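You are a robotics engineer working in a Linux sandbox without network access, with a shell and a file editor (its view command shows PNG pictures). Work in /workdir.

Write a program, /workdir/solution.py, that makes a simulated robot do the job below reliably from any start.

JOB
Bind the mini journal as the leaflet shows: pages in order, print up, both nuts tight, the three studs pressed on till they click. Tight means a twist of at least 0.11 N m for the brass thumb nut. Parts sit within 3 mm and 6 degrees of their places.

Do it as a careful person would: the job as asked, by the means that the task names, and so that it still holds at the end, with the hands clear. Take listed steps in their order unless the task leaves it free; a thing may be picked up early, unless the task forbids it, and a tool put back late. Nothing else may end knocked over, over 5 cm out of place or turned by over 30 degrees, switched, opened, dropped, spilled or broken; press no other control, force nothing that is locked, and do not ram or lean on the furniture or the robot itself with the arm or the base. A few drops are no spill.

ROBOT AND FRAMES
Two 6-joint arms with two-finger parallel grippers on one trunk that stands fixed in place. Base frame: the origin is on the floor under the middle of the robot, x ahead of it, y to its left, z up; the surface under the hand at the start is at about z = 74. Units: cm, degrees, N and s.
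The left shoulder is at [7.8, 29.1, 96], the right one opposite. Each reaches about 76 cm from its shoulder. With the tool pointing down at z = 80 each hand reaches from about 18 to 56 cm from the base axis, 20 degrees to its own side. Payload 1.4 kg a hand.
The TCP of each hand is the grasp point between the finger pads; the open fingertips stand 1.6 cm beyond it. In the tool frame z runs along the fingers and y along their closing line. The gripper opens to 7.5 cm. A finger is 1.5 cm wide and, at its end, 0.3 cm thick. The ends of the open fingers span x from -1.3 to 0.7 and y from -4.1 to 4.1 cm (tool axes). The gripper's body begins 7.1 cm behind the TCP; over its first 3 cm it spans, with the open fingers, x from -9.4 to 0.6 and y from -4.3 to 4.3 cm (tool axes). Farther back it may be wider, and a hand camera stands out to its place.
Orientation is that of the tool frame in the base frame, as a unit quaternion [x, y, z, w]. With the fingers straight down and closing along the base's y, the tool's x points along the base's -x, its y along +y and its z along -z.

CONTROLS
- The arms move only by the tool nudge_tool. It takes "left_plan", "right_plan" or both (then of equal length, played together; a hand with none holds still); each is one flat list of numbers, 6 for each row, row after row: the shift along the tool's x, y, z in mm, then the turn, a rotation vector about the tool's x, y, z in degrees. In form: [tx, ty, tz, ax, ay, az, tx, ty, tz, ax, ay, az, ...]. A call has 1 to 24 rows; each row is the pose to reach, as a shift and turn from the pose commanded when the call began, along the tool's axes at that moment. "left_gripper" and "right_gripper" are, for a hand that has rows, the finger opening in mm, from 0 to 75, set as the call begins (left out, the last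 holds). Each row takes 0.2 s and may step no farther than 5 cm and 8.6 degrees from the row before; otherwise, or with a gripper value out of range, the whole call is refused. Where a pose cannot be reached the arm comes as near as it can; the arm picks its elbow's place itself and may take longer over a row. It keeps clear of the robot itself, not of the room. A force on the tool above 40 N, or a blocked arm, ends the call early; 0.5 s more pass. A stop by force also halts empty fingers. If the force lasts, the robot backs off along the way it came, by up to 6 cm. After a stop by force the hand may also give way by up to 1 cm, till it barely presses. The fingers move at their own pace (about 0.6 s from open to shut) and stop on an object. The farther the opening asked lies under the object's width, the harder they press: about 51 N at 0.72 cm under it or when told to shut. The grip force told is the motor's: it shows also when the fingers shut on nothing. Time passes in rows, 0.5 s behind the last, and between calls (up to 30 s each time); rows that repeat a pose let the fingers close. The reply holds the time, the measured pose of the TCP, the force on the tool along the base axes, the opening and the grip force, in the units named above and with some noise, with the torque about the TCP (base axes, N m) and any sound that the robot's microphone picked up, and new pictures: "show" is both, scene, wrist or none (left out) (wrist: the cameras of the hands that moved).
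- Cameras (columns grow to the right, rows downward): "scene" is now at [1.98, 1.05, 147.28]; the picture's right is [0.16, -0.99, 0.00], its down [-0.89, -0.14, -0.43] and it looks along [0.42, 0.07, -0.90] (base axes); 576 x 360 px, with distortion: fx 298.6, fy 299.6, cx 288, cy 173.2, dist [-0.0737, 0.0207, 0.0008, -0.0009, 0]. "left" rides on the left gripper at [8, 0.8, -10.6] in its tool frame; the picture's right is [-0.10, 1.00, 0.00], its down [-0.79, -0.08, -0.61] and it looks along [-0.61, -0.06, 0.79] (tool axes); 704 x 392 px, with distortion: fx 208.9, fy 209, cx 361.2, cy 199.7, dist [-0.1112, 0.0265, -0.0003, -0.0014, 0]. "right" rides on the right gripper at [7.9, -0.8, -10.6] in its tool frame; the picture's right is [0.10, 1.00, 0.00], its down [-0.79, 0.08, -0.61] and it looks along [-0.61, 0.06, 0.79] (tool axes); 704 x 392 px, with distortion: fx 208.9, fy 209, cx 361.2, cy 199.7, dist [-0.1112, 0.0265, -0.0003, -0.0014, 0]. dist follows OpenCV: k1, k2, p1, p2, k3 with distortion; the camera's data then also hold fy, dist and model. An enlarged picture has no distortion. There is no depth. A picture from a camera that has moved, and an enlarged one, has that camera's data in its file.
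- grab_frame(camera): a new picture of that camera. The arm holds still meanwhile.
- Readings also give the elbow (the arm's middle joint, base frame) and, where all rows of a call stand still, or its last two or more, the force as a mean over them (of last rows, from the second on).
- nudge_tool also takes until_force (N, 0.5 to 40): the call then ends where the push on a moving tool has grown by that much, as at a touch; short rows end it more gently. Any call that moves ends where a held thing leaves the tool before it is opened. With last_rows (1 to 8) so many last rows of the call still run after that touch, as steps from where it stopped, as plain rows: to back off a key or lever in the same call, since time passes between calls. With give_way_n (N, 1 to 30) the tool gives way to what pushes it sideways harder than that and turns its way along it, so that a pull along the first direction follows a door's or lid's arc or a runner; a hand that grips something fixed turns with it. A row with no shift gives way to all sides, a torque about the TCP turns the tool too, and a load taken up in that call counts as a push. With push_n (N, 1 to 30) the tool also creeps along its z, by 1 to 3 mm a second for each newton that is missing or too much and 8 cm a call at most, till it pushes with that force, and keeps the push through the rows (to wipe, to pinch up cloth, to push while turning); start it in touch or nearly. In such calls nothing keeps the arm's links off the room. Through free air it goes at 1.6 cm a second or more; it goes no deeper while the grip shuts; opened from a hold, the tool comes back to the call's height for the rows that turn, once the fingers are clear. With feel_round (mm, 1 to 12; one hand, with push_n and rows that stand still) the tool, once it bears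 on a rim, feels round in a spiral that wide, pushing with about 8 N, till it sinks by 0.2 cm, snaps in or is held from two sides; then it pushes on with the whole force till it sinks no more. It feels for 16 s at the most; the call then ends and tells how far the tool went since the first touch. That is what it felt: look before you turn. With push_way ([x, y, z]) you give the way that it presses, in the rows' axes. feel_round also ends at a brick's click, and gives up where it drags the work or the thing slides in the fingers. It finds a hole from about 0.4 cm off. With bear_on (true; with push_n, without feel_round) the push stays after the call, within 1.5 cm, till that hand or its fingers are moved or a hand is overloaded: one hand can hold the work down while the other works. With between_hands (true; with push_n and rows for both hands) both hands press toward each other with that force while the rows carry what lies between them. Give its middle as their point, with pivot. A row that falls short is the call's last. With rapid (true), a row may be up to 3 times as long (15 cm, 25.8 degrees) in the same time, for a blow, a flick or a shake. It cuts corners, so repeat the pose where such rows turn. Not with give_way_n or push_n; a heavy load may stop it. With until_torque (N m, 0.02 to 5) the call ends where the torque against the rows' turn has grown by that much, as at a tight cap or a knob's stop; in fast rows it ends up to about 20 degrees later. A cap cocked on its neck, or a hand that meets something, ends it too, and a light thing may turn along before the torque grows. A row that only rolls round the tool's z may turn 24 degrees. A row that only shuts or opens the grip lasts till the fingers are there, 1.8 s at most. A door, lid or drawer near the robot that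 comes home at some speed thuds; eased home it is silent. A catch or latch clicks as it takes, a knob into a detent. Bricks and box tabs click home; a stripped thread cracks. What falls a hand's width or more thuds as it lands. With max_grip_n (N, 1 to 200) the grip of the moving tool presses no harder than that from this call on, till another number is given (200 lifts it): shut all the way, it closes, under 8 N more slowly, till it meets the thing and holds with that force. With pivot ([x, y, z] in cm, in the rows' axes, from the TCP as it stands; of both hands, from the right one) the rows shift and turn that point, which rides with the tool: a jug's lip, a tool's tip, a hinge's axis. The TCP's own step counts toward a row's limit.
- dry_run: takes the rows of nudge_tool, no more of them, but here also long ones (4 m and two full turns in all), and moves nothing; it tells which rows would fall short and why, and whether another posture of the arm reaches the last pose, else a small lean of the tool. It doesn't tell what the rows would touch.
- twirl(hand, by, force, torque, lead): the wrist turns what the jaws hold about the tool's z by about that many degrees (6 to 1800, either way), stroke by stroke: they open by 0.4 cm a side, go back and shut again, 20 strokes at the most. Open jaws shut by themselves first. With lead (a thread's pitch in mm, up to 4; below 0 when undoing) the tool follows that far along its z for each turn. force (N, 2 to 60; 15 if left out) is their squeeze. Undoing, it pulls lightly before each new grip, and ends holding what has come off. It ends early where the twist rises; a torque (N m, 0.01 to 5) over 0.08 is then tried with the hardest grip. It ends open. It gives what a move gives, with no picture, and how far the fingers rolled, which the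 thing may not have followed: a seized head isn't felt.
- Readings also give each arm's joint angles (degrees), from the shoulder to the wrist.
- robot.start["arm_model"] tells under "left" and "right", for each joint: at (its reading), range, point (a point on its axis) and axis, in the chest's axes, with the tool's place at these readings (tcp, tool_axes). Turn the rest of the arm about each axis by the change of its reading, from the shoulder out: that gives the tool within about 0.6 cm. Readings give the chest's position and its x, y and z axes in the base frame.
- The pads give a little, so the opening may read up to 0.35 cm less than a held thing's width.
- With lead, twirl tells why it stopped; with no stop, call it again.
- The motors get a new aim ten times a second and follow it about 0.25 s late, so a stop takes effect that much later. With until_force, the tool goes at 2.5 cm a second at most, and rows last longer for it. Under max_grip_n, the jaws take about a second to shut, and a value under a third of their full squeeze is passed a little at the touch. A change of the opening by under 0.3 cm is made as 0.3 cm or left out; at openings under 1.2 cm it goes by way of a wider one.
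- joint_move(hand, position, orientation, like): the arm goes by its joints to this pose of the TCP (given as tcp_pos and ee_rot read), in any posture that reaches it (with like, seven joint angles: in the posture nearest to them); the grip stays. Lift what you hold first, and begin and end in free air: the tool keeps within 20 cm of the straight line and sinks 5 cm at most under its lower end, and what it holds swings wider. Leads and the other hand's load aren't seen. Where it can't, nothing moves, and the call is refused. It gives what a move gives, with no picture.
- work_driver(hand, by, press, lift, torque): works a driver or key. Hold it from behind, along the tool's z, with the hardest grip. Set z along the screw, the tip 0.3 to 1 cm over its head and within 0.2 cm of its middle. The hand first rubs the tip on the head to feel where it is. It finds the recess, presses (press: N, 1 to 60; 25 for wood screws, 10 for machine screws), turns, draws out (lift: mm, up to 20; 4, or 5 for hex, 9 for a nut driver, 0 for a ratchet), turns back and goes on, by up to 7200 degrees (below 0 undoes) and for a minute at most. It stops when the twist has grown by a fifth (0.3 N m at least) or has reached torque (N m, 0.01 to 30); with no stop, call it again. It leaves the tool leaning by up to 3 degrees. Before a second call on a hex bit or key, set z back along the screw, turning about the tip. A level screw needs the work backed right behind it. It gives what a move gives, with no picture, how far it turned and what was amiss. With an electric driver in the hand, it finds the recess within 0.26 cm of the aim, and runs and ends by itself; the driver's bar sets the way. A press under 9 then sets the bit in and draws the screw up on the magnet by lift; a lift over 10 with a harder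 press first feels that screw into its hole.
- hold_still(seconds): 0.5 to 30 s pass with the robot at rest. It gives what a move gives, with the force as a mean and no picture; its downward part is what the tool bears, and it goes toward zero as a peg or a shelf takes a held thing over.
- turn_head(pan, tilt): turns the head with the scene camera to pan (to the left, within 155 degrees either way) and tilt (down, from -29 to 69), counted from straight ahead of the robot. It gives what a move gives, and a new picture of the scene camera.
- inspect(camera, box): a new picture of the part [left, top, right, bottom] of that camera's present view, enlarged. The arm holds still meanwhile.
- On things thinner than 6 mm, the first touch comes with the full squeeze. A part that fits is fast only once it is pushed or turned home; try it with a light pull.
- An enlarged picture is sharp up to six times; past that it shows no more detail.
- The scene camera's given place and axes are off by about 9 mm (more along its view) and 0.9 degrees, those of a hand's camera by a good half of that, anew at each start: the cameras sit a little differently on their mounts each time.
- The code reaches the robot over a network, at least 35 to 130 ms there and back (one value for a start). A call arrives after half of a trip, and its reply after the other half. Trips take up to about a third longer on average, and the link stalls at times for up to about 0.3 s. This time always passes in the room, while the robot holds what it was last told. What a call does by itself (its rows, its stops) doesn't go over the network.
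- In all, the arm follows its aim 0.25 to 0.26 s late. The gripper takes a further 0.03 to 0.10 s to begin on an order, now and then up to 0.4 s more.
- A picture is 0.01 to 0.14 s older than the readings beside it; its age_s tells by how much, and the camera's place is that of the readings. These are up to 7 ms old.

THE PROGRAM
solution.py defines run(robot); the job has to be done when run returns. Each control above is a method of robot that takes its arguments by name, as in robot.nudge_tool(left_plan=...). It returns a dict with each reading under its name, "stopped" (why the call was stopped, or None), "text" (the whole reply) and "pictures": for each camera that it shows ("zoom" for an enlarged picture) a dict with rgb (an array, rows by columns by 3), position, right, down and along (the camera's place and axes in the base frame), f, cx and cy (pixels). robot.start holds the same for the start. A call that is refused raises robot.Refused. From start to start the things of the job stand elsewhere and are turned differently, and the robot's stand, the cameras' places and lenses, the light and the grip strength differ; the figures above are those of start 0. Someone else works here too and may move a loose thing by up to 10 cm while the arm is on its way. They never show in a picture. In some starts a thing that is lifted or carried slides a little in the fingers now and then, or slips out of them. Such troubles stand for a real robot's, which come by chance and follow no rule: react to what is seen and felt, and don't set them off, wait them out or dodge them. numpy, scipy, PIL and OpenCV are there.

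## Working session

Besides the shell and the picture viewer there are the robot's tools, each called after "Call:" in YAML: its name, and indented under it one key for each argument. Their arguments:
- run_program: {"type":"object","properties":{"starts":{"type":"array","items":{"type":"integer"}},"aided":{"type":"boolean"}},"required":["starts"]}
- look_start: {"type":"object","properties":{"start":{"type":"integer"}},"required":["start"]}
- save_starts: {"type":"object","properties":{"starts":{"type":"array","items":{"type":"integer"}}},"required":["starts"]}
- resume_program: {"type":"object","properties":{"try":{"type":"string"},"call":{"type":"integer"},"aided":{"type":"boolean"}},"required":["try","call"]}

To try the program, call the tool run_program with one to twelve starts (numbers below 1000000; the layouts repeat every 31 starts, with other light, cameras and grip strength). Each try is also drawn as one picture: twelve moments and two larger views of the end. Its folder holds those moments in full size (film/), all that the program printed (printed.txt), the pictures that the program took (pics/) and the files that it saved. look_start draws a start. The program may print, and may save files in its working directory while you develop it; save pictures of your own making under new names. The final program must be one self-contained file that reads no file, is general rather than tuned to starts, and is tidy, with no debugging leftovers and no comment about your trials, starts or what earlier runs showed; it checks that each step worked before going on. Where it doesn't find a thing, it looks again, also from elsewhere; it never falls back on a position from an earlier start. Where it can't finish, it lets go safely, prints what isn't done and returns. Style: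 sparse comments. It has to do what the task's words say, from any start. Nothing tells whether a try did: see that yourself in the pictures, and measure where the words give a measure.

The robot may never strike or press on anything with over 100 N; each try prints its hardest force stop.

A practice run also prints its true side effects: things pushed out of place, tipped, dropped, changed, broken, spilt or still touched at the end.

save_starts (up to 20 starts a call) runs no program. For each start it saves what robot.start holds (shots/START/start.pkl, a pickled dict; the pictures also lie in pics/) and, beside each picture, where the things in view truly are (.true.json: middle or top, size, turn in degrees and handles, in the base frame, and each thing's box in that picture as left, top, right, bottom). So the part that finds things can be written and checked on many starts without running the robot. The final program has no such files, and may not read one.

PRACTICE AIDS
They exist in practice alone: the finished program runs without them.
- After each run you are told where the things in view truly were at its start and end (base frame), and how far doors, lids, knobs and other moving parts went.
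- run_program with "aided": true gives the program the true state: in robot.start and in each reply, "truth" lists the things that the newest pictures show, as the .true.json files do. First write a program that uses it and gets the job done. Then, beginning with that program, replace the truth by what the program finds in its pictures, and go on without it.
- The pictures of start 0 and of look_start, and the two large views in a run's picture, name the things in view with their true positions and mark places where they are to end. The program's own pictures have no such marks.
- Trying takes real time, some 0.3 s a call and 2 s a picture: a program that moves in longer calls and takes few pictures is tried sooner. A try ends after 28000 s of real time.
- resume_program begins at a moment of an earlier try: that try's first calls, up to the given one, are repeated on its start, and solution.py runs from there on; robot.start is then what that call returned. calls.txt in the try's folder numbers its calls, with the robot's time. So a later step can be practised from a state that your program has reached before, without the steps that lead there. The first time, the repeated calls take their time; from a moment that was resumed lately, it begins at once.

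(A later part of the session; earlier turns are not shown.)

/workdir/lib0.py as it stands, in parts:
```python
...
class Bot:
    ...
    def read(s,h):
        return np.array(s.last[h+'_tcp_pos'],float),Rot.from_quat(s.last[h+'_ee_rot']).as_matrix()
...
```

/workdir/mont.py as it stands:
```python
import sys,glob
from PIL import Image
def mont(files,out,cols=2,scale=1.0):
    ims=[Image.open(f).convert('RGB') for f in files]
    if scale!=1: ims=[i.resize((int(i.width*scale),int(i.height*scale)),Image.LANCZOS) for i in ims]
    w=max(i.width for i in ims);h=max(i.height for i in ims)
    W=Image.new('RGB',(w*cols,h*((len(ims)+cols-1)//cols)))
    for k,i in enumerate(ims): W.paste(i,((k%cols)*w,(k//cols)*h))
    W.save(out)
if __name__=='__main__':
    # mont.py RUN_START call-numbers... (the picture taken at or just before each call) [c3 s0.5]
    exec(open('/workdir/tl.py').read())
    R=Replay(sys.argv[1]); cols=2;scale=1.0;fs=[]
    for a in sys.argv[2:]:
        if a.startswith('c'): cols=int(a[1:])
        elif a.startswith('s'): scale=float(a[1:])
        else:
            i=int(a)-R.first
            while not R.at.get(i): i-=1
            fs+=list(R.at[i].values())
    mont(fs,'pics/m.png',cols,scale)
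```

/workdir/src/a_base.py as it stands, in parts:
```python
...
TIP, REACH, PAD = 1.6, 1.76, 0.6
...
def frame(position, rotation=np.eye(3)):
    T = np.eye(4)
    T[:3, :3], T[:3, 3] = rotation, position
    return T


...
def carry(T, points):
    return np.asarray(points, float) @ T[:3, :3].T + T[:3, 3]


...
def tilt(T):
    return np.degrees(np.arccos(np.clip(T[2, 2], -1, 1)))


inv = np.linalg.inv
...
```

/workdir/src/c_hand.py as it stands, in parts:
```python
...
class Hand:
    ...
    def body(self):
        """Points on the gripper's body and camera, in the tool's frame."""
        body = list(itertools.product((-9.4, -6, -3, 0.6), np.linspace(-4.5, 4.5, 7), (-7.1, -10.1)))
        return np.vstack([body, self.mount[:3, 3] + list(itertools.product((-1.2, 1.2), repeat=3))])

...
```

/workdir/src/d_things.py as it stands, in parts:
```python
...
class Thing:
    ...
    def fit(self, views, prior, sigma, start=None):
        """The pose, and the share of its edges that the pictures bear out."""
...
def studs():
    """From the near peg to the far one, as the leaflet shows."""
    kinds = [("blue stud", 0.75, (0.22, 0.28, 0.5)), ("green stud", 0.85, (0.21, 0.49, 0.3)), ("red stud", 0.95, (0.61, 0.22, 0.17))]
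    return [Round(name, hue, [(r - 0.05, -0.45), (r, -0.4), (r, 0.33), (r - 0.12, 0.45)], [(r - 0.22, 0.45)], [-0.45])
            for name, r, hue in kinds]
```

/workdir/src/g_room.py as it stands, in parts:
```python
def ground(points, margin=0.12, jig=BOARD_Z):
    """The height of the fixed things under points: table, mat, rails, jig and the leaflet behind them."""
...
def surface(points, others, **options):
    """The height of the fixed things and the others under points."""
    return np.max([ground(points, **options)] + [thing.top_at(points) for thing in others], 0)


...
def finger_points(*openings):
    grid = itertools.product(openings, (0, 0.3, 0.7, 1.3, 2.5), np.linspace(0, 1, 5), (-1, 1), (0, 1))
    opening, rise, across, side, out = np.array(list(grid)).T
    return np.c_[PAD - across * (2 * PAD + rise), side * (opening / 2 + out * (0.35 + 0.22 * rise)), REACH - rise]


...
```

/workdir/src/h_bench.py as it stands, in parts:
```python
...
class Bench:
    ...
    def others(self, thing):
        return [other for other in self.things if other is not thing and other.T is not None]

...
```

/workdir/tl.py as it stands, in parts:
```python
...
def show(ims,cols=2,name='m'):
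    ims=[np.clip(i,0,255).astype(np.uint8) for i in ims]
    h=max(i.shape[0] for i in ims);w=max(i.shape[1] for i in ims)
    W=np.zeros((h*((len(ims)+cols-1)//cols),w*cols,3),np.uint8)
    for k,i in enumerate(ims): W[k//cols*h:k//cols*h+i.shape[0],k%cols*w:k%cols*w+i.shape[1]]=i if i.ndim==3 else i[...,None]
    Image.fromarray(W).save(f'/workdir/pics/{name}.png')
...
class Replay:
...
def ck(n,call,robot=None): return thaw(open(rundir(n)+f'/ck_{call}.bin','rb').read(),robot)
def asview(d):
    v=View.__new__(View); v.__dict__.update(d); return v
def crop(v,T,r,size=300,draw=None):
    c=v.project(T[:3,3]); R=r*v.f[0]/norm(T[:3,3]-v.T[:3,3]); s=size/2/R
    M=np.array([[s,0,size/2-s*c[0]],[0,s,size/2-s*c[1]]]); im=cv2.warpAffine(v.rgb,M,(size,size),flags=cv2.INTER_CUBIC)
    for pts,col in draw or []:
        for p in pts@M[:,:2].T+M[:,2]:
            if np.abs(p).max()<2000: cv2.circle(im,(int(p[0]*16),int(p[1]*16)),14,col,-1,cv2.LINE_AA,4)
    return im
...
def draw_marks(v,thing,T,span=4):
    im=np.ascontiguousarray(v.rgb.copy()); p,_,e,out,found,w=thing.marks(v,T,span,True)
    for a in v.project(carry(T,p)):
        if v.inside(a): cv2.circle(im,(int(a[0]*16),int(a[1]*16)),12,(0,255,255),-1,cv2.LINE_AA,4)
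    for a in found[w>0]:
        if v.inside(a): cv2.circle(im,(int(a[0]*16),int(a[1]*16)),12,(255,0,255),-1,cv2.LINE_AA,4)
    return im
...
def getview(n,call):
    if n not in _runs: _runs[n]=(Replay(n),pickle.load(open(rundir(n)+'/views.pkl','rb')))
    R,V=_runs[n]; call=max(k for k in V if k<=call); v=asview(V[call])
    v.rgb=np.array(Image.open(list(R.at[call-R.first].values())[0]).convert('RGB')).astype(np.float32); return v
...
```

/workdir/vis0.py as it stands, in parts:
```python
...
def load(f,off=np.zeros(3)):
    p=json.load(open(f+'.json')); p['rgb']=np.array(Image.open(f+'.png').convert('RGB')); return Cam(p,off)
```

View /workdir/pics/m.png

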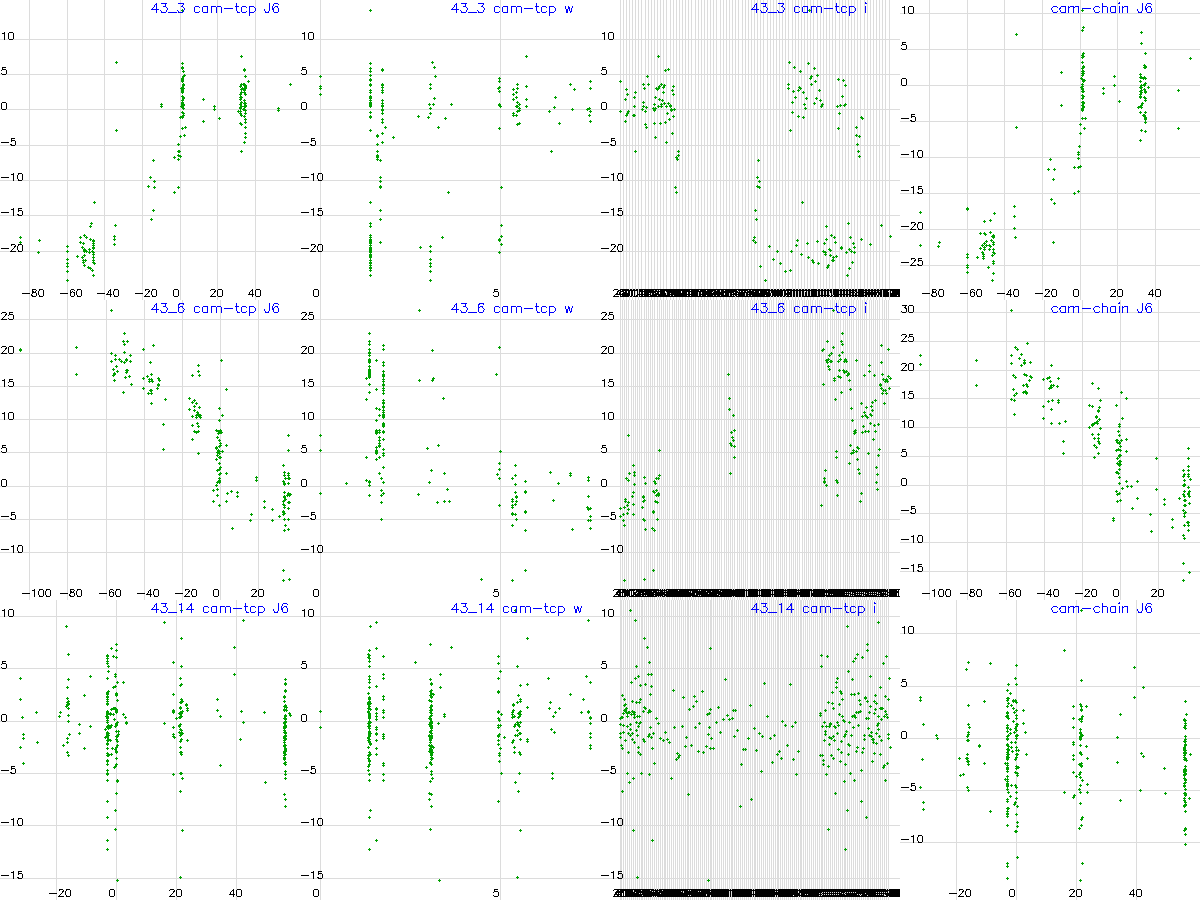

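```bash
cd /workdir && cat > t42.py <<'E'
exec(open('tl.py').read())
say=print
b=ck('43_3',1096)
ims=[]
for call,name,T in ((1115,0,[-3.59,-0.71,82.61]),(1118,0,[-3.55,-0.8,81.1]),(1328,0,[-3.3,-0.66,81.11]),(1573,2,[-16.63,-8.01,74.45]),(1593,2,[-15.82,-7.86,74.45]),(1599,2,[-15.82,-7.86,74.45])):
    v=getview('43_3',call); s=b.studs[name]
    P,sure=s.fit([v],frame(T),[0.2,0.2,0.03,1,1,1])
    print(call,P[:3,3],sure,s.shares)
    v2=asview(dict(v.__dict__,rgb=draw_marks(v,s,P,5)))
    ims.append(crop(v2,P,2.2,400))
show(ims,3)
E
python3 t42.py
```

```text
1115 [-3.58 -0.71 82.61] 0.43333333333333335 [0.43 0.81  nan  nan  nan  nan]
1118 [-3.33 -1.02 81.1 ] 0.3 [0.3  0.62  nan  nan  nan  nan]
1328 [-3.3  -0.66 81.11] 0.4 [0.4  0.42  nan  nan  nan  nan]
1573 [-16.64  -8.01  74.45] 0.6333333333333333 [0.63 0.5   nan  nan  nan  nan]
1593 [-15.82  -7.86  74.45] 0.6166666666666667 [0.62 0.67  nan  nan  nan  nan]
1599 [-15.8   -7.86  74.45] 0.6 [0.6  0.03  nan  nan  nan  nan]
```

View /workdir/pics/m.png

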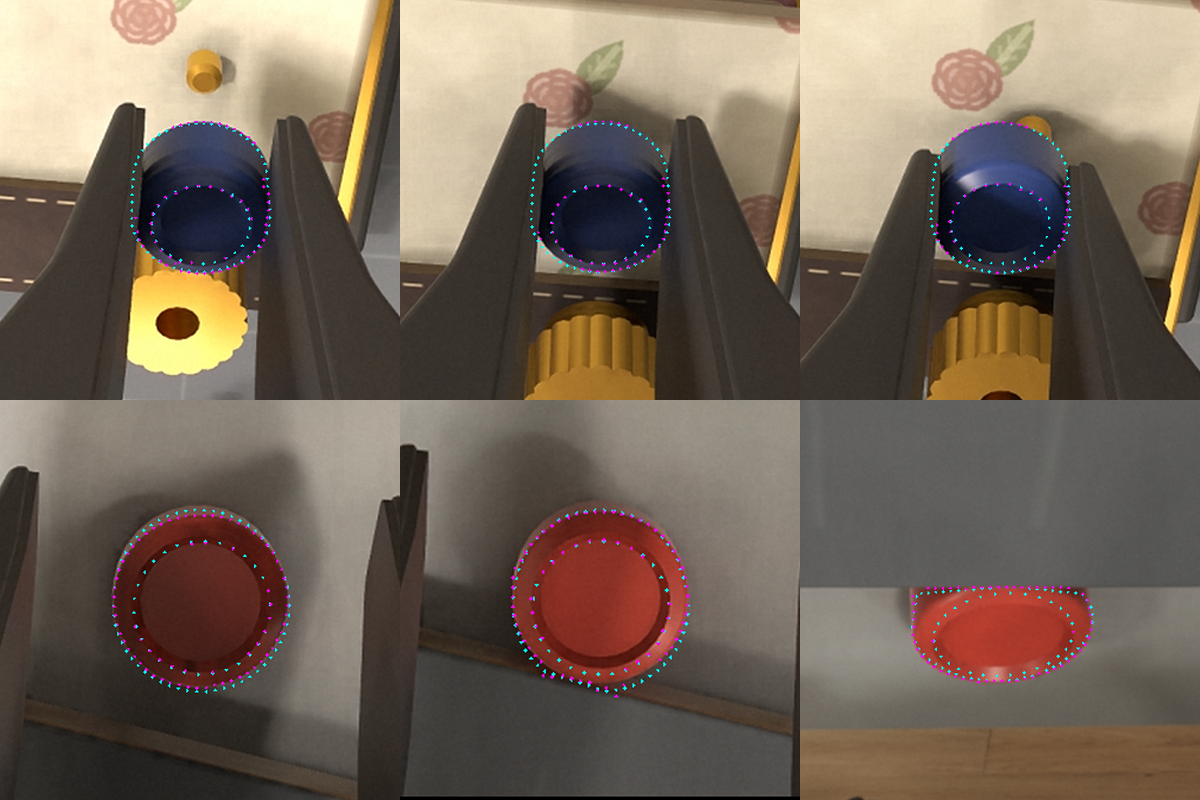

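```bash
cd /workdir && cat > t40.py <<'E'
exec(open('tl.py').read())
R=Replay('43_3')
for i in range(1566,1590):
    n,k,r=R.log[i]
    if n!='inspect' and 'refused' not in r:
        print(i,n[:5],np.array(r['right_joint angles'])[[0,1,3,4,5,6]],r['right_tcp_pos'],r['right_contact_force'],r['right_moment'],r['right_grip_width'],len(k.get('right_plan',[]))//6, r['stopped'], [t['centre'] for t in (r.get('truth') or []) if 'red cover' in t['name']])
print(R.log[1585][2]['text'][:600])
print(R.start['arm_model']['right']['range'])
E
python3 t40.py;  python3 mont.py 43_3 1569 1572 1592 1598 c2 s0.9
```

```text
1567 nudge [ 34.2  37.2 113.8  55.2  82.3  21.3] [21.2, -15.06, 79.09] [-0.9, -1.0, -0.9] [-0.04, -0.02, -0.02] 3.49 18 None [[20.8, -14.5, 74.4]]
1568 joint [ 34.2  37.2 113.8  55.2  82.3  21.4] [21.18, -15.04, 79.09] [0.2, 0.5, 0.4] [-0.01, 0.01, 0.02] 3.49 0 None [[20.8, -14.5, 74.4]]
1571 nudge [ 34.4  40.7 114.4  51.7  82.   21.1] [20.82, -15.13, 77.08] [-0.9, 0.3, -0.4] [0.03, -0.04, 0.0] 3.49 5 None [[20.8, -14.5, 74.4]]
1574 nudge [ 34.3  40.7 114.4  51.7  81.8  21.2] [20.81, -15.1, 77.07] [-1.0, 0.9, 0.9] [0.02, -0.17, 0.08] 3.49 3 None [[20.8, -14.5, 74.4]]
1575 nudge [ 34.5  40.7 114.5  51.6  81.9  20.9] [20.79, -15.09, 77.06] [0.6, 0.7, 0.3] [0.03, -0.02, 0.06] 3.49 3 None [[20.8, -14.5, 74.4]]
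1576 nudge [ 34.4  40.6 114.5  51.6  82.1  20.9] [20.85, -15.17, 77.05] [-0.1, 1.6, -0.3] [0.02, -0.09, 0.06] 3.49 3 None [[20.8, -14.5, 74.4]]
1577 nudge [ 34.5  40.7 114.5  51.6  82.1  21. ] [20.81, -15.13, 77.04] [-1.0, -0.5, -0.4] [0.04, -0.05, 0.0] 3.49 3 None [[20.8, -14.5, 74.4]]
1578 nudge [ 34.5  40.7 114.5  51.6  82.2  20.8] [20.84, -15.18, 77.03] [-0.4, 0.1, 0.6] [0.05, -0.06, -0.01] 3.49 3 None [[20.8, -14.5, 74.4]]
1579 nudge [ 34.5  40.7 114.5  51.6  82.3  20.8] [20.84, -15.19, 77.01] [-0.5, 0.8, 0.9] [0.1, -0.13, 0.03] 3.49 3 None [[20.8, -14.5, 74.4]]
1580 nudge [ 34.4  40.7 114.5  51.6  82.2  20.8] [20.84, -15.21, 77.01] [-1.6, -1.1, -0.2] [-0.02, -0.02, -0.01] 3.49 3 None [[20.8, -14.5, 74.4]]
1581 nudge [ 34.4  40.7 114.5  51.5  82.1  21.1] [20.83, -15.16, 77.02] [-0.4, 0.9, 0.9] [0.03, -0.15, 0.08] 3.5 3 None [[20.8, -14.5, 74.4]]
1582 nudge [ 34.5  40.6 114.5  51.5  82.2  20.9] [20.84, -15.19, 77.01] [0.2, 0.9, 0.6] [0.03, -0.1, 0.02] 3.49 3 None [[20.8, -14.5, 74.4]]
1583 nudge [ 34.4  40.7 114.5  51.5  82.2  21. ] [20.86, -15.2, 77.01] [-1.9, -0.3, 1.7] [0.01, -0.16, 0.08] 3.5 3 None [[20.8, -14.5, 74.4]]
1584 nudge [ 34.5  40.6 114.5  51.5  82.2  21. ] [20.84, -15.18, 77.01] [0.1, 0.7, 1.3] [0.08, -0.08, 0.03] 3.49 3 None [[20.8, -14.5, 74.4]]
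1585 nudge [ 34.5  40.6 114.6  51.5  82.2  21. ] [20.84, -15.17, 77.01] [0.0, -0.4, 0.7] [0.05, -0.18, 0.04] 3.49 3 None [[20.8, -14.5, 74.4]]
1586 nudge [ 34.4  40.7 114.6  51.3  81.9  21.1] [20.8, -15.11, 76.99] [-1.1, 0.1, 1.2] [-0.01, 0.0, 0.01] 0.01 1 None [[21.6, -14.4, 74.4]]
1587 nudge [ 34.4  40.7 114.6  51.2  81.9  21.1] [20.85, -15.08, 76.95] [-0.1, 0.7, 0.8] [-0.02, 0.03, 0.02] 0.83 1 None [[21.6, -14.4, 74.4]]
1588 nudge [ 34.3  35.6 114.   56.6  81.9  21. ] [21.0, -15.05, 79.97] [-0.5, -0.8, -0.2] [0.01, 0.01, 0.0] 0.83 5 None [[21.6, -14.4, 74.4]]
1589 joint [ 34.3  35.6 114.   56.6  81.9  20.9] [21.01, -15.06, 79.97] [0.5, 0.1, 0.2] [-0.03, -0.02, 0.01] 0.83 0 None [[21.6, -14.4, 74.4]]
time_s: 2337.8
left_tcp_pos: [23.51, 40.34, 99.89]
left_ee_rot: [0.004, 1.0, 0.005, -0.011]
left_contact_force: [-0.2, -0.4, -0.3]
left_moment: [0.02, 0.0, -0.01]
left_grip_width: 0.8
left_finger_force: 0.1
left_joint angles: [-24.5, -5.6, 0.0, 105.9, 80.7, 91.1, -24.8]
left_elbow: [5.49, 29.8, 122.3]
right_tcp_pos: [20.84, -15.17, 77.01]
right_ee_rot: [-0.098, 0.966, -0.049, -0.235]
right_contact_force: [0.0, -0.4, 0.7]
right_moment: [0.05, -0.18, 0.04]
right_grip_width: 3.49
right_finger_force: 0.0
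right_joint angles: [34.5, 40.6, 0.0, 114.6, 51.5, 82.2, 21.0]
right_elbow: [21.8, -19.11, 116
[[-148.0, 173.0], [-88.0, 118.0], [0.0, 0.0], [2.0, 175.0], [-88.0, 88.0], [2.0, 178.0], [-118.0, 118.0]]
```

View /workdir/pics/m.png

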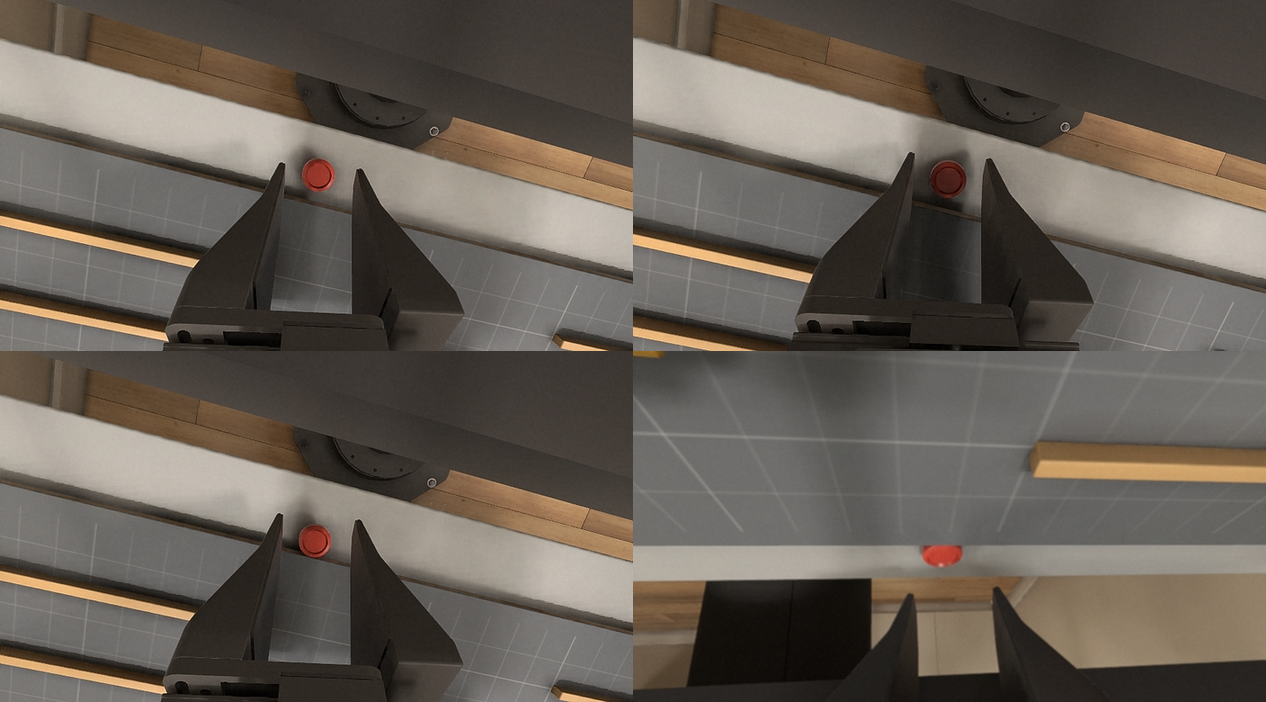

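```bash
cd /workdir && cut -c1-260 runs/032*/dbg.txt 2>/dev/null | head -50 || true; ls runs/032*/ | head; cut -c1-260 runs/032*/printed.txt | head -40; cat > t40.py <<'E'
exec(open('tl.py').read())
R=Replay('32')
for i,(n,k,r) in enumerate(R.log):
    if 'until_torque' in k:
        s='left' if 'left_plan' in k else 'right'
        print(i,k['until_torque'],len(k[s+'_plan'])//6,k[s+'_plan'][-1],r['stopped'],r[s+'_moment'],r[s+'_joint angles'][-1],R.log[i-1][2].get(s+'_joint angles'),[t['yaw'] for t in r.get('truth',[]) if 'nut' in t['name']])
E
python3 t40.py
```

```text
[579 796] 30 [  -0.07   -0.21 -109.61] ([1.8, -0.7, 2.0], [-0.01, 0.08, -0.01], 1.68, 26.8, []) ([38.9, 10.4, 80.8], -42.0, 0) [([42.5, 8.5, 79.5], -91.0, 0)]
[590 817] the left hand was stopped: stopped in row 11 (left hand): the torque grew by the amount asked; the commanded pose is now the measured one
[591 817] 30 [  0.29  -0.46 -49.63] ([-0.7, 0.6, 1.1], [0.0, 0.02, -0.02], 1.6, 25.9, ['stopped in row 11 (left hand): the torque grew by the amount asked; the commanded pose is now the measured one']) ([39.0, 10.4, 80.8], -88.0, 0) [([42.6, 8.5, 79.5], -90.0,
[601 830] 45 8 ([-1.2, 0.4, 3.5], [0.05, -0.04, 0.09], 1.56, 42.2, []) ([39.0, 10.4, 80.8], -93.0, 0) (-91.0, 0) [ 0.09  0.06  0.34 -0.89 -0.11 -0.38] [ 0.03 -1.12 -0.41  0.21  0.01  0.05]
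[603 832] 45 16 ([-1.2, -0.3, 1.2], [0.01, -0.01, 0.05], 1.56, 41.9, []) ([39.0, 10.4, 80.8], -100.0, 0) (-91.0, 0) [-0.1   0.31  0.02 -0.49 -0.35 -0.91] [ 0.3  -0.33  0.01  0.17 -0.13  0.05]
[605 833] 45 24 ([-0.1, 0.4, 1.8], [-0.03, -0.08, 0.04], 1.56, 41.4, []) ([39.0, 10.4, 80.8], -107.0, 0) (-91.0, 0) [-0.1   0.01  0.52 -1.07 -0.18 -0.98] [-0.15 -0.7  -0.42 -0.06  0.07  0.03]
[607 835] 45 32 ([0.1, -0.5, 2.0], [0.05, 0.04, 0.14], 1.56, 41.6, []) ([39.0, 10.4, 80.8], -114.0, 0) (-91.0, 0) [ 0.09  0.16  0.23 -0.69 -0.1  -1.2 ] [ 0.   -0.71 -0.57 -0.08 -0.01  0.15]
[609 837] 45 40 ([-0.8, -1.0, 2.3], [-0.08, -0.02, 0.16], 1.56, 41.6, []) ([39.0, 10.4, 80.8], -122.0, 0) (-91.0, 0) [-0.03 -0.13  0.65 -1.24 -0.26 -1.67] [ 0.33 -0.88 -0.58 -0.09 -0.23  0.23]
[611 838] 45 48 ([-0.3, 0.1, 2.4], [-0.08, 0.01, 0.21], 1.56, 41.7, []) ([39.0, 10.4, 80.8], -129.0, 0) (-91.0, 0) [ 0.03  0.14  0.26 -0.78 -0.32 -1.81] [-0.18 -0.86 -0.52 -0.04 -0.03  0.23]
[613 840] 45 56 ([0.9, -0.4, 2.5], [-0.04, -0.03, 0.19], 1.56, 41.3, []) ([39.0, 10.4, 80.8], -137.0, 0) (-91.0, 0) [-0.01 -0.03  0.55 -1.01 -0.36 -1.82] [-0.24 -1.08 -1.03 -0.36  0.06  0.19]
[615 842] 45 64 ([-0.8, 0.6, 0.4], [-0.06, -0.01, 0.3], 1.58, 42.6, []) ([39.0, 10.4, 80.8], -144.0, 0) (-91.0, 0) [ 0.13 -0.03  0.52 -0.82 -0.25 -2.43] [-0.33 -0.06  0.23  0.19  0.06  0.3 ]
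[619 849] CHECKPOINT 619
[625 855] 200 8 ([-0.6, 0.3, 0.3], [-0.02, -0.02, 0.17], 1.62, 54.6, []) ([39.0, 10.4, 80.8], -144.0, 0) (-91.0, 0) [ 0.12  0.35  0.16 -0.91 -0.19 -1.36] [-0.14 -0.05  0.14  0.13  0.01  0.15]
[627 857] 200 16 ([0.9, -1.3, 2.3], [0.05, 0.06, 0.1], 1.56, 53.7, []) ([39.0, 10.4, 80.8], -144.0, 0) (-91.0, 0) [ 0.04  0.13  0.69 -1.24 -0.4  -1.08] [ 0.13 -0.95 -1.02 -0.33 -0.08  0.15]
[629 858] 200 24 ([-0.7, -0.5, 2.3], [0.0, 0.01, 0.26], 1.56, 54.2, []) ([39.0, 10.4, 80.8], -150.0, 0) (-91.0, 0) [ 0.14  0.36  0.25 -0.77 -0.51 -2.05] [ 0.05 -0.79 -0.44  0.02 -0.08  0.27]
[631 860] 200 32 ([0.2, 0.2, -0.5], [0.02, -0.06, 0.32], 1.56, 54.1, []) ([39.0, 10.4, 80.8], -157.0, 0) (-91.0, 0) [ 0.14  0.14  0.62 -1.12 -0.58 -2.26] [-0.43  0.13  0.06 -0.04  0.18  0.29]
[633 862] 200 40 ([-0.8, -0.7, 3.0], [-0.01, -0.03, 0.37], 1.56, 53.8, []) ([39.0, 10.4, 80.8], -165.0, 0) (-91.0, 0) [ 0.12  0.17  0.6  -1.12 -0.6  -2.63] [ 0.02 -1.08 -0.66 -0.04 -0.07  0.4 ]
[635 864] 200 48 ([0.5, -1.0, 1.6], [-0.04, 0.08, 0.38], 1.56, 54.0, []) ([39.0, 10.4, 80.8], -172.0, 0) (-91.0, 0) [-0.    0.16  0.67 -1.12 -0.81 -2.85] [-0.16 -0.66 -0.7  -0.23 -0.06  0.42]
[637 865] 200 56 ([-0.1, -0.8, 1.4], [-0.01, 0.01, 0.49], 1.56, 54.0, []) ([39.0, 10.4, 80.8], -179.0, 0) (-91.0, 0) [ 0.06  0.1   0.84 -1.12 -0.71 -3.27] [-0.21 -0.55 -0.47 -0.12  0.01  0.51]
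[639 867] 200 64 ([0.0, -1.2, 1.7], [-0.03, 0.08, 0.51], 1.56, 53.7, []) ([39.0, 10.4, 80.8], 173.0, 0) (-91.0, 0) [ 0.12  0.01  0.8  -1.   -0.73 -3.48] [-0.12 -0.65 -0.61 -0.15 -0.08  0.55]
[650 881] 200 8 ([-1.6, -0.2, 3.5], [0.05, -0.07, 0.06], 1.6, 53.8, []) ([39.0, 10.4, 80.8], 173.0, 0) (-91.0, 0) [-0.01  0.49  0.69 -1.57  0.01 -0.79] [ 0.34 -1.15 -0.43  0.19 -0.1   0.04]
[652 883] 200 16 ([-2.0, -0.1, 3.1], [-0.05, -0.06, 0.23], 1.56, 54.0, []) ([39.0, 10.4, 80.8], 173.0, 0) (-91.0, 0) [-0.    0.47  0.63 -1.73 -0.31 -2.22] [ 0.22 -0.99 -0.23  0.25 -0.17  0.22]
[654 885] 200 24 ([-0.1, -1.3, 4.5], [0.07, -0.01, 0.47], 1.58, 54.4, []) ([39.0, 10.4, 80.8], 168.0, 0) (-91.0, 0) [-0.01  0.5   0.69 -1.97 -0.22 -3.3 ] [-0.03 -1.68 -1.3  -0.24 -0.04  0.5 ]
[656 886] 200 32 ([-2.4, 0.1, 3.6], [-0.04, -0.04, 0.51], 1.58, 53.7, []) ([39.0, 10.4, 80.8], 161.0, 0) (-91.0, 0) [ 0.08  0.58  0.56 -1.75 -0.31 -3.51] [-0.05 -1.09 -0.18  0.35 -0.1   0.5 ]
[658 888] 200 40 ([-1.1, 0.0, 2.0], [-0.02, -0.05, 0.54], 1.6, 54.1, []) ([39.0, 10.4, 80.8], 154.0, 0) (-91.0, 0) [ 0.06  0.61  0.53 -1.67 -0.34 -3.59] [-0.31 -0.66 -0.21  0.11  0.05  0.53]
[660 890] 200 48 ([-0.2, -0.4, 4.1], [-0.06, 0.0, 0.6], 1.6, 53.6, []) ([39.0, 10.4, 80.8], 148.0, 0) (-91.0, 0) [ 0.03  0.61  0.5  -1.59 -0.48 -4.22] [-0.43 -1.52 -1.07 -0.17  0.04  0.62]
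[662 892] 200 56 ([0.1, -1.9, 4.3], [-0.02, 0.02, 0.49], 1.64, 54.0, []) ([39.0, 10.4, 80.8], 147.0, 0) (-91.0, 0) [ 0.18  0.46  0.66 -1.5  -0.19 -3.55] [ 0.1  -1.69 -1.46 -0.39 -0.16  0.56]
[664 893] 200 64 ([-0.9, -0.3, 3.1], [-0.05, 0.03, 0.36], 1.68, 53.6, []) ([39.0, 10.4, 80.8], 147.0, 0) (-91.0, 0) [ 0.14  0.38  0.81 -1.19 -0.24 -2.85] [-0.08 -1.05 -0.55  0.05 -0.08  0.4 ]
calls.txt
ck_619.bin
dbg.txt
film
film.png
log.pkl
pics
printed.txt
solution.py
5 0.1 24 106.56617750513846 None [-0.02, 0.06, 0.08] -47.0 [32.0, 27.5, 0.0, 104.6, 37.9, 101.7, 61.3] [-92.0, -42.0]
6 0.1 1 0.14214507603113782 None [-0.01, 0.08, -0.01] -47.1 [31.2, 25.6, 0.0, 107.9, 32.2, 78.1, -47.0] [-92.0, -42.0]
18 0.1 24 106.52740547541104 stopped in row 11 (left hand): the torque grew by the amount asked; the commanded pose is now the measured one [0.0, 0.02, -0.02] 11.2 [31.7, 27.5, 0.0, 104.5, 37.9, 101.0, 60.2] [-92.0, -88.0]
```

```bash
cd /workdir && cat > t43.py <<'E'
import json,glob
import numpy as np
for s in range(31):
    f=glob.glob(f'shots/{s}/pics/*scene*.true.json')[0]
    t=json.load(open(f)); t=t['things'] if isinstance(t,dict) else t
    b=[x for x in t if 'back board' in x['name']][0]['centre']
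    out=[]
    for x in t:
        if 'nut' in x['name'] or 'stud' in x['name']:
            c=x['centre']; out.append(f"{x['name'][:3]}({c[0]-b[0]:.1f},{c[1]-b[1]:.1f}|{c[0]:.0f}){'T%d'%x['tilt'] if x['tilt']>5 else ''}{'*' if c[0]<24 else ''}")
    print(s,b[:2],*out)
E
python3 t43.py
```

```text
Traceback (most recent call last):
  File "/workdir/t43.py", line 6, in <module>
    b=[x for x in t if 'back board' in x['name']][0]['centre']
      ~~~~~~~~~~~~~~~~~~~~~~~~~~~~~~~~~~~~~~~~~~~^^^
IndexError: list index out of range
```

```bash
cd /workdir && cat > t43.py <<'E'
import json,glob
import numpy as np
for s in range(31):
    t={}
    for f in glob.glob(f'shots/{s}/pics/*.true.json'):
        a=json.load(open(f)); a=a['things'] if isinstance(a,dict) else a
        for x in a: t[(x['name'],tuple(x['centre']))]=x
    t=list(t.values())
    b=[x for x in t if 'back board' in x['name']]
    if b: b=b[0]['centre']
    else:
        p=np.array([x['centre'] for x in t if 'teal' in x['name']][0]); b=p-[-7.5,14,0]
    out=[]
    for x in t:
        if 'nut' in x['name'] or 'stud' in x['name']:
            c=x['centre']; out.append(f"{x['name'][:3]}({c[0]-b[0]:.1f},{c[1]-b[1]:.1f}|{c[0]:.0f}){'T%d'%x['tilt'] if x['tilt']>5 else ''}{'*' if c[0]<24.5 else ''}")
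    print(s,np.round(b[:2],1),*out)
E
python3 t43.py
```

```text
0 [37.5  8.5] red(-15.9,-3.8|22)T82* gre(-12.2,-7.9|25) blu(-14.0,-39.7|24)* bra(-8.6,-8.6|29) bra(16.0,5.4|54)T90
1 [42.5  8.5] red(-11.0,-6.9|32) blu(-15.9,-26.1|27) bra(5.9,-8.1|48) bra(14.2,-0.7|57)
2 [42.5  8.5] red(16.7,6.3|59) gre(-16.2,5.7|26) blu(2.7,-37.9|45) bra(17.0,-15.6|60) bra(16.8,-3.5|59)
3 [37.5 -6.5] red(-16.7,-8.0|21)* blu(3.6,-34.6|41) bra(-12.6,7.0|25) bra(17.4,-23.7|55)
4 [37.5 -6.5] red(-16.4,-1.9|21)* gre(-2.1,-8.2|35) blu(-10.1,-38.9|27) bra(11.5,-1.8|49) bra(2.1,7.4|40)
5 [37.5  3.5] red(10.8,5.9|48) gre(-12.6,-1.4|25) blu(-17.3,-32.9|20)* bra(14.2,-1.9|52) bra(-16.1,-9.0|21)*
6 [47.5 -1.5] red(17.0,-14.2|64) gre(-9.0,-7.2|38) bra(-13.1,6.9|34) bra(5.0,-8.6|52)
7 [47.5 13.5] red(-7.0,-8.5|40) gre(9.5,-3.1|57) blu(-10.4,-37.4|37) bra(16.7,0.8|64) bra(14.1,6.6|62)
8 [52.5  8.5] red(0.3,-8.1|53) gre(-16.5,0.6|36)T180 blu(-9.1,-36.8|43) bra(-11.5,-6.6|41)
9 [47.5  3.5] red(-16.2,-7.3|31) gre(-8.7,-8.2|39) blu(-12.1,-28.1|35) bra(13.7,-6.3|61) bra(-11.7,6.4|36)
10 [42.5  8.5] red(15.9,-3.2|58)T90 gre(-16.5,-6.2|26) blu(-0.4,-39.1|42) bra(18.0,-15.4|60)T180 bra(-8.5,-8.9|34)
11 [42.5  8.5] red(-10.3,-7.1|32) gre(-16.5,-14.8|26) blu(-4.0,-32.2|38) bra(3.7,-7.6|46) bra(11.7,3.7|54)
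12 [47.5 -6.5] red(0.9,-7.5|48) gre(-16.3,-13.8|31) blu(-2.3,-30.8|45) bra(-13.8,-7.9|34)
13 [37.5 -1.5] red(-16.0,-6.8|22)* gre(10.0,1.7|48) blu(-14.3,-32.2|23)* bra(-12.7,6.6|25) bra(17.0,-14.6|54)
14 [42.5 13.5] red(-16.2,-2.8|26) gre(16.3,-11.2|59) bra(17.3,-4.1|60) bra(-12.2,7.5|30)
15 [47.5  8.5] red(10.8,2.1|58) blu(-15.9,-29.1|32) bra(8.9,-7.8|56) bra(1.9,-7.7|49)
16 [42.5 -1.5] red(-16.5,-10.8|26) gre(-4.2,7.3|38) blu(-16.9,-24.5|26) bra(4.2,-8.0|47) bra(14.4,-7.7|57)
17 [42.5  8.5] red(-12.4,6.4|30) gre(-9.6,-4.8|33) bra(16.2,-7.5|59)T90 bra(12.2,-1.0|55)
18 [37.5  8.5] red(-12.9,-6.8|25) gre(-16.3,-14.5|21)* blu(-3.6,-36.6|34) bra(17.0,-2.2|54) bra(5.8,-8.7|43)
19 [42.5 -6.5] red(-12.3,-1.4|30) gre(-13.8,-5.6|29) blu(13.4,-35.9|56) bra(9.8,-4.3|52) bra(16.7,-19.5|59)
20 [42.5 13.5] red(11.4,1.2|54) gre(-10.4,-8.3|32) blu(-16.5,-22.9|26) bra(0.5,-7.9|43) bra(-10.5,2.7|32)
21 [47.5 13.5] red(-16.2,-16.1|31) gre(10.2,-8.5|58) blu(-13.2,-32.3|34) bra(-13.6,-8.7|34) bra(-1.3,-7.6|46)
22 [37.5  8.5] red(10.9,-3.9|48) gre(-4.6,-7.7|33) blu(2.3,-35.0|40) bra(0.1,-8.0|38) bra(17.4,-0.8|55)
23 [47.5 -1.5] red(11.2,-7.2|59) gre(4.4,-7.5|52) blu(-15.5,-36.4|32)T84 bra(-9.8,2.9|38) bra(-5.6,-7.5|42)
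24 [42.5  8.5] red(-12.0,-5.4|30) gre(-16.1,-1.4|26) bra(-14.9,6.8|28)
25 [52.5  8.5] red(-16.2,-16.3|36) gre(-4.4,-7.5|48) blu(-0.8,-35.2|52) bra(16.8,-8.2|69) bra(-16.6,-9.4|36)T90
26 [42.5 13.5] red(-16.3,-13.1|26) gre(-16.6,-2.9|26) bra(9.7,6.2|52) bra(14.8,-3.9|57)
27 [37.5  3.5] red(-3.7,-8.3|34) gre(-16.2,-18.6|21)* blu(-16.1,-32.7|21)* bra(17.0,-20.2|54) bra(16.0,-9.5|54)T90
28 [37.5  8.5] red(-12.4,6.3|25) gre(14.0,-8.2|52) blu(-14.9,-31.9|23)* bra(9.8,0.0|47) bra(-14.5,-1.7|23)*
29 [37.5  3.5] red(5.2,-8.4|43) gre(9.2,7.5|47) blu(-5.1,-30.6|32) bra(14.6,4.8|52) bra(0.2,-7.9|38)
30 [47.5 -6.5] red(14.4,0.6|62) gre(-11.6,-4.9|36) blu(-11.9,-39.7|36)T180 bra(16.0,-10.3|64) bra(-5.8,-7.5|42)
```

```bash
cd /workdir && cat > t44.py <<'E'
exec(open('tl.py').read())
say=print
b=ck('43_3',1563); h=b.hands[1]
v=getview('43_3',1572); T=v.T@inv(h.mount)
print('mount',h.mount[:3,3],'tcp',T[:3,3],180-tilt(T),v.support)
R=Replay('43_3'); 
T2=frame(T[:3,3]+np.array(R.log[1585][2]['right_tcp_pos'])-R.log[1571][2]['right_tcp_pos'],T[:3,:3])
for P in (T,T2):
    pts=carry(P,finger_points(3.5)); g=pts[:,2]-ground(pts,margin=0.03); i=g.argmin(); print('finger',g[i],pts[i],finger_points(3.5)[i])
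    rise=np.linspace(0,8.8,89)
    for side in (-1,1):
        for out in (0,1):
            L=np.c_[-PAD-rise,side*(1.75+out*(0.35+0.22*rise)),REACH-rise]; pts=carry(P,L); g=pts[:,2]-surface(pts,b.others(b.studs[2]),margin=0.03); i=g[5:].argmin()+5; print(' back',side,out,g[i],pts[i],rise[i])
    pts=carry(P,h.body); g=pts[:,2]-surface(pts,b.others(b.studs[2]),margin=1.0); i=g.argmin(); print('body',g[i],pts[i],h.body[i])
    print('cam/body in base',carry(inv(h.world)@P,h.body)[-8:].T)
E
python3 t44.py; python3 mont.py 43_3 5 8 9 12 c2 s0.9; ls runs/043_start3/film
```

```text
mount [  8.67  -0.72 -11.17] tcp [-16.8   -8.08  76.72] 25.63394690435055 18
finger 0.5823658441228332 [-15.    -9.54  75.48] [-1.9  -1.75  0.46]
 back -1 0 0.5823658441228332 [-15.    -9.54  75.48] 1.3
 back -1 1 0.5365320313711379 [-15.02 -10.17  75.44] 1.2000000000000002
 back 1 0 0.8107910429322374 [-14.96  -5.97  75.71] 1.8
 back 1 1 0.8026973139362354 [-6.29 -2.12 78.94] 8.700000000000001
body 0.9028471380760124 [-6.22 -1.61 79.04] [-9.4  4.5 -7.1]
cam/body in base [[ 19.65  18.62  19.25  18.23  17.51  16.49  17.12  16.09]
 [-17.21 -17.39 -14.84 -15.02 -17.57 -17.74 -15.2  -15.38]
 [ 91.1   88.94  91.1   88.94  92.14  89.98  92.14  89.97]]
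finger 0.51236584412284 [-14.98  -9.58  75.41] [-1.9  -1.75  0.46]
 back -1 0 0.51236584412284 [-14.98  -9.58  75.41] 1.3
 back -1 1 0.46653203137114474 [-15.   -10.21  75.37] 1.2000000000000002
 back 1 0 0.7407910429322442 [-14.94  -6.01  75.64] 1.8
 back 1 1 0.7326973139362423 [-6.27 -2.16 78.87] 8.700000000000001
body 0.8328471380760192 [-6.2  -1.65 78.97] [-9.4  4.5 -7.1]
cam/body in base [[ 19.67  18.64  19.27  18.25  17.53  16.51  17.13  16.11]
 [-17.25 -17.43 -14.88 -15.06 -17.61 -17.78 -15.24 -15.42]
 [ 91.03  88.87  91.03  88.87  92.07  89.91  92.07  89.9 ]]
00_0s.png
01_93s.png
02_155s.png
03_313s.png
04_484s.png
05_831s.png
06_1027s.png
07_1407s.png
08_1732s.png
09_2364s.png
10_2630s.png
11_2873s.png
```

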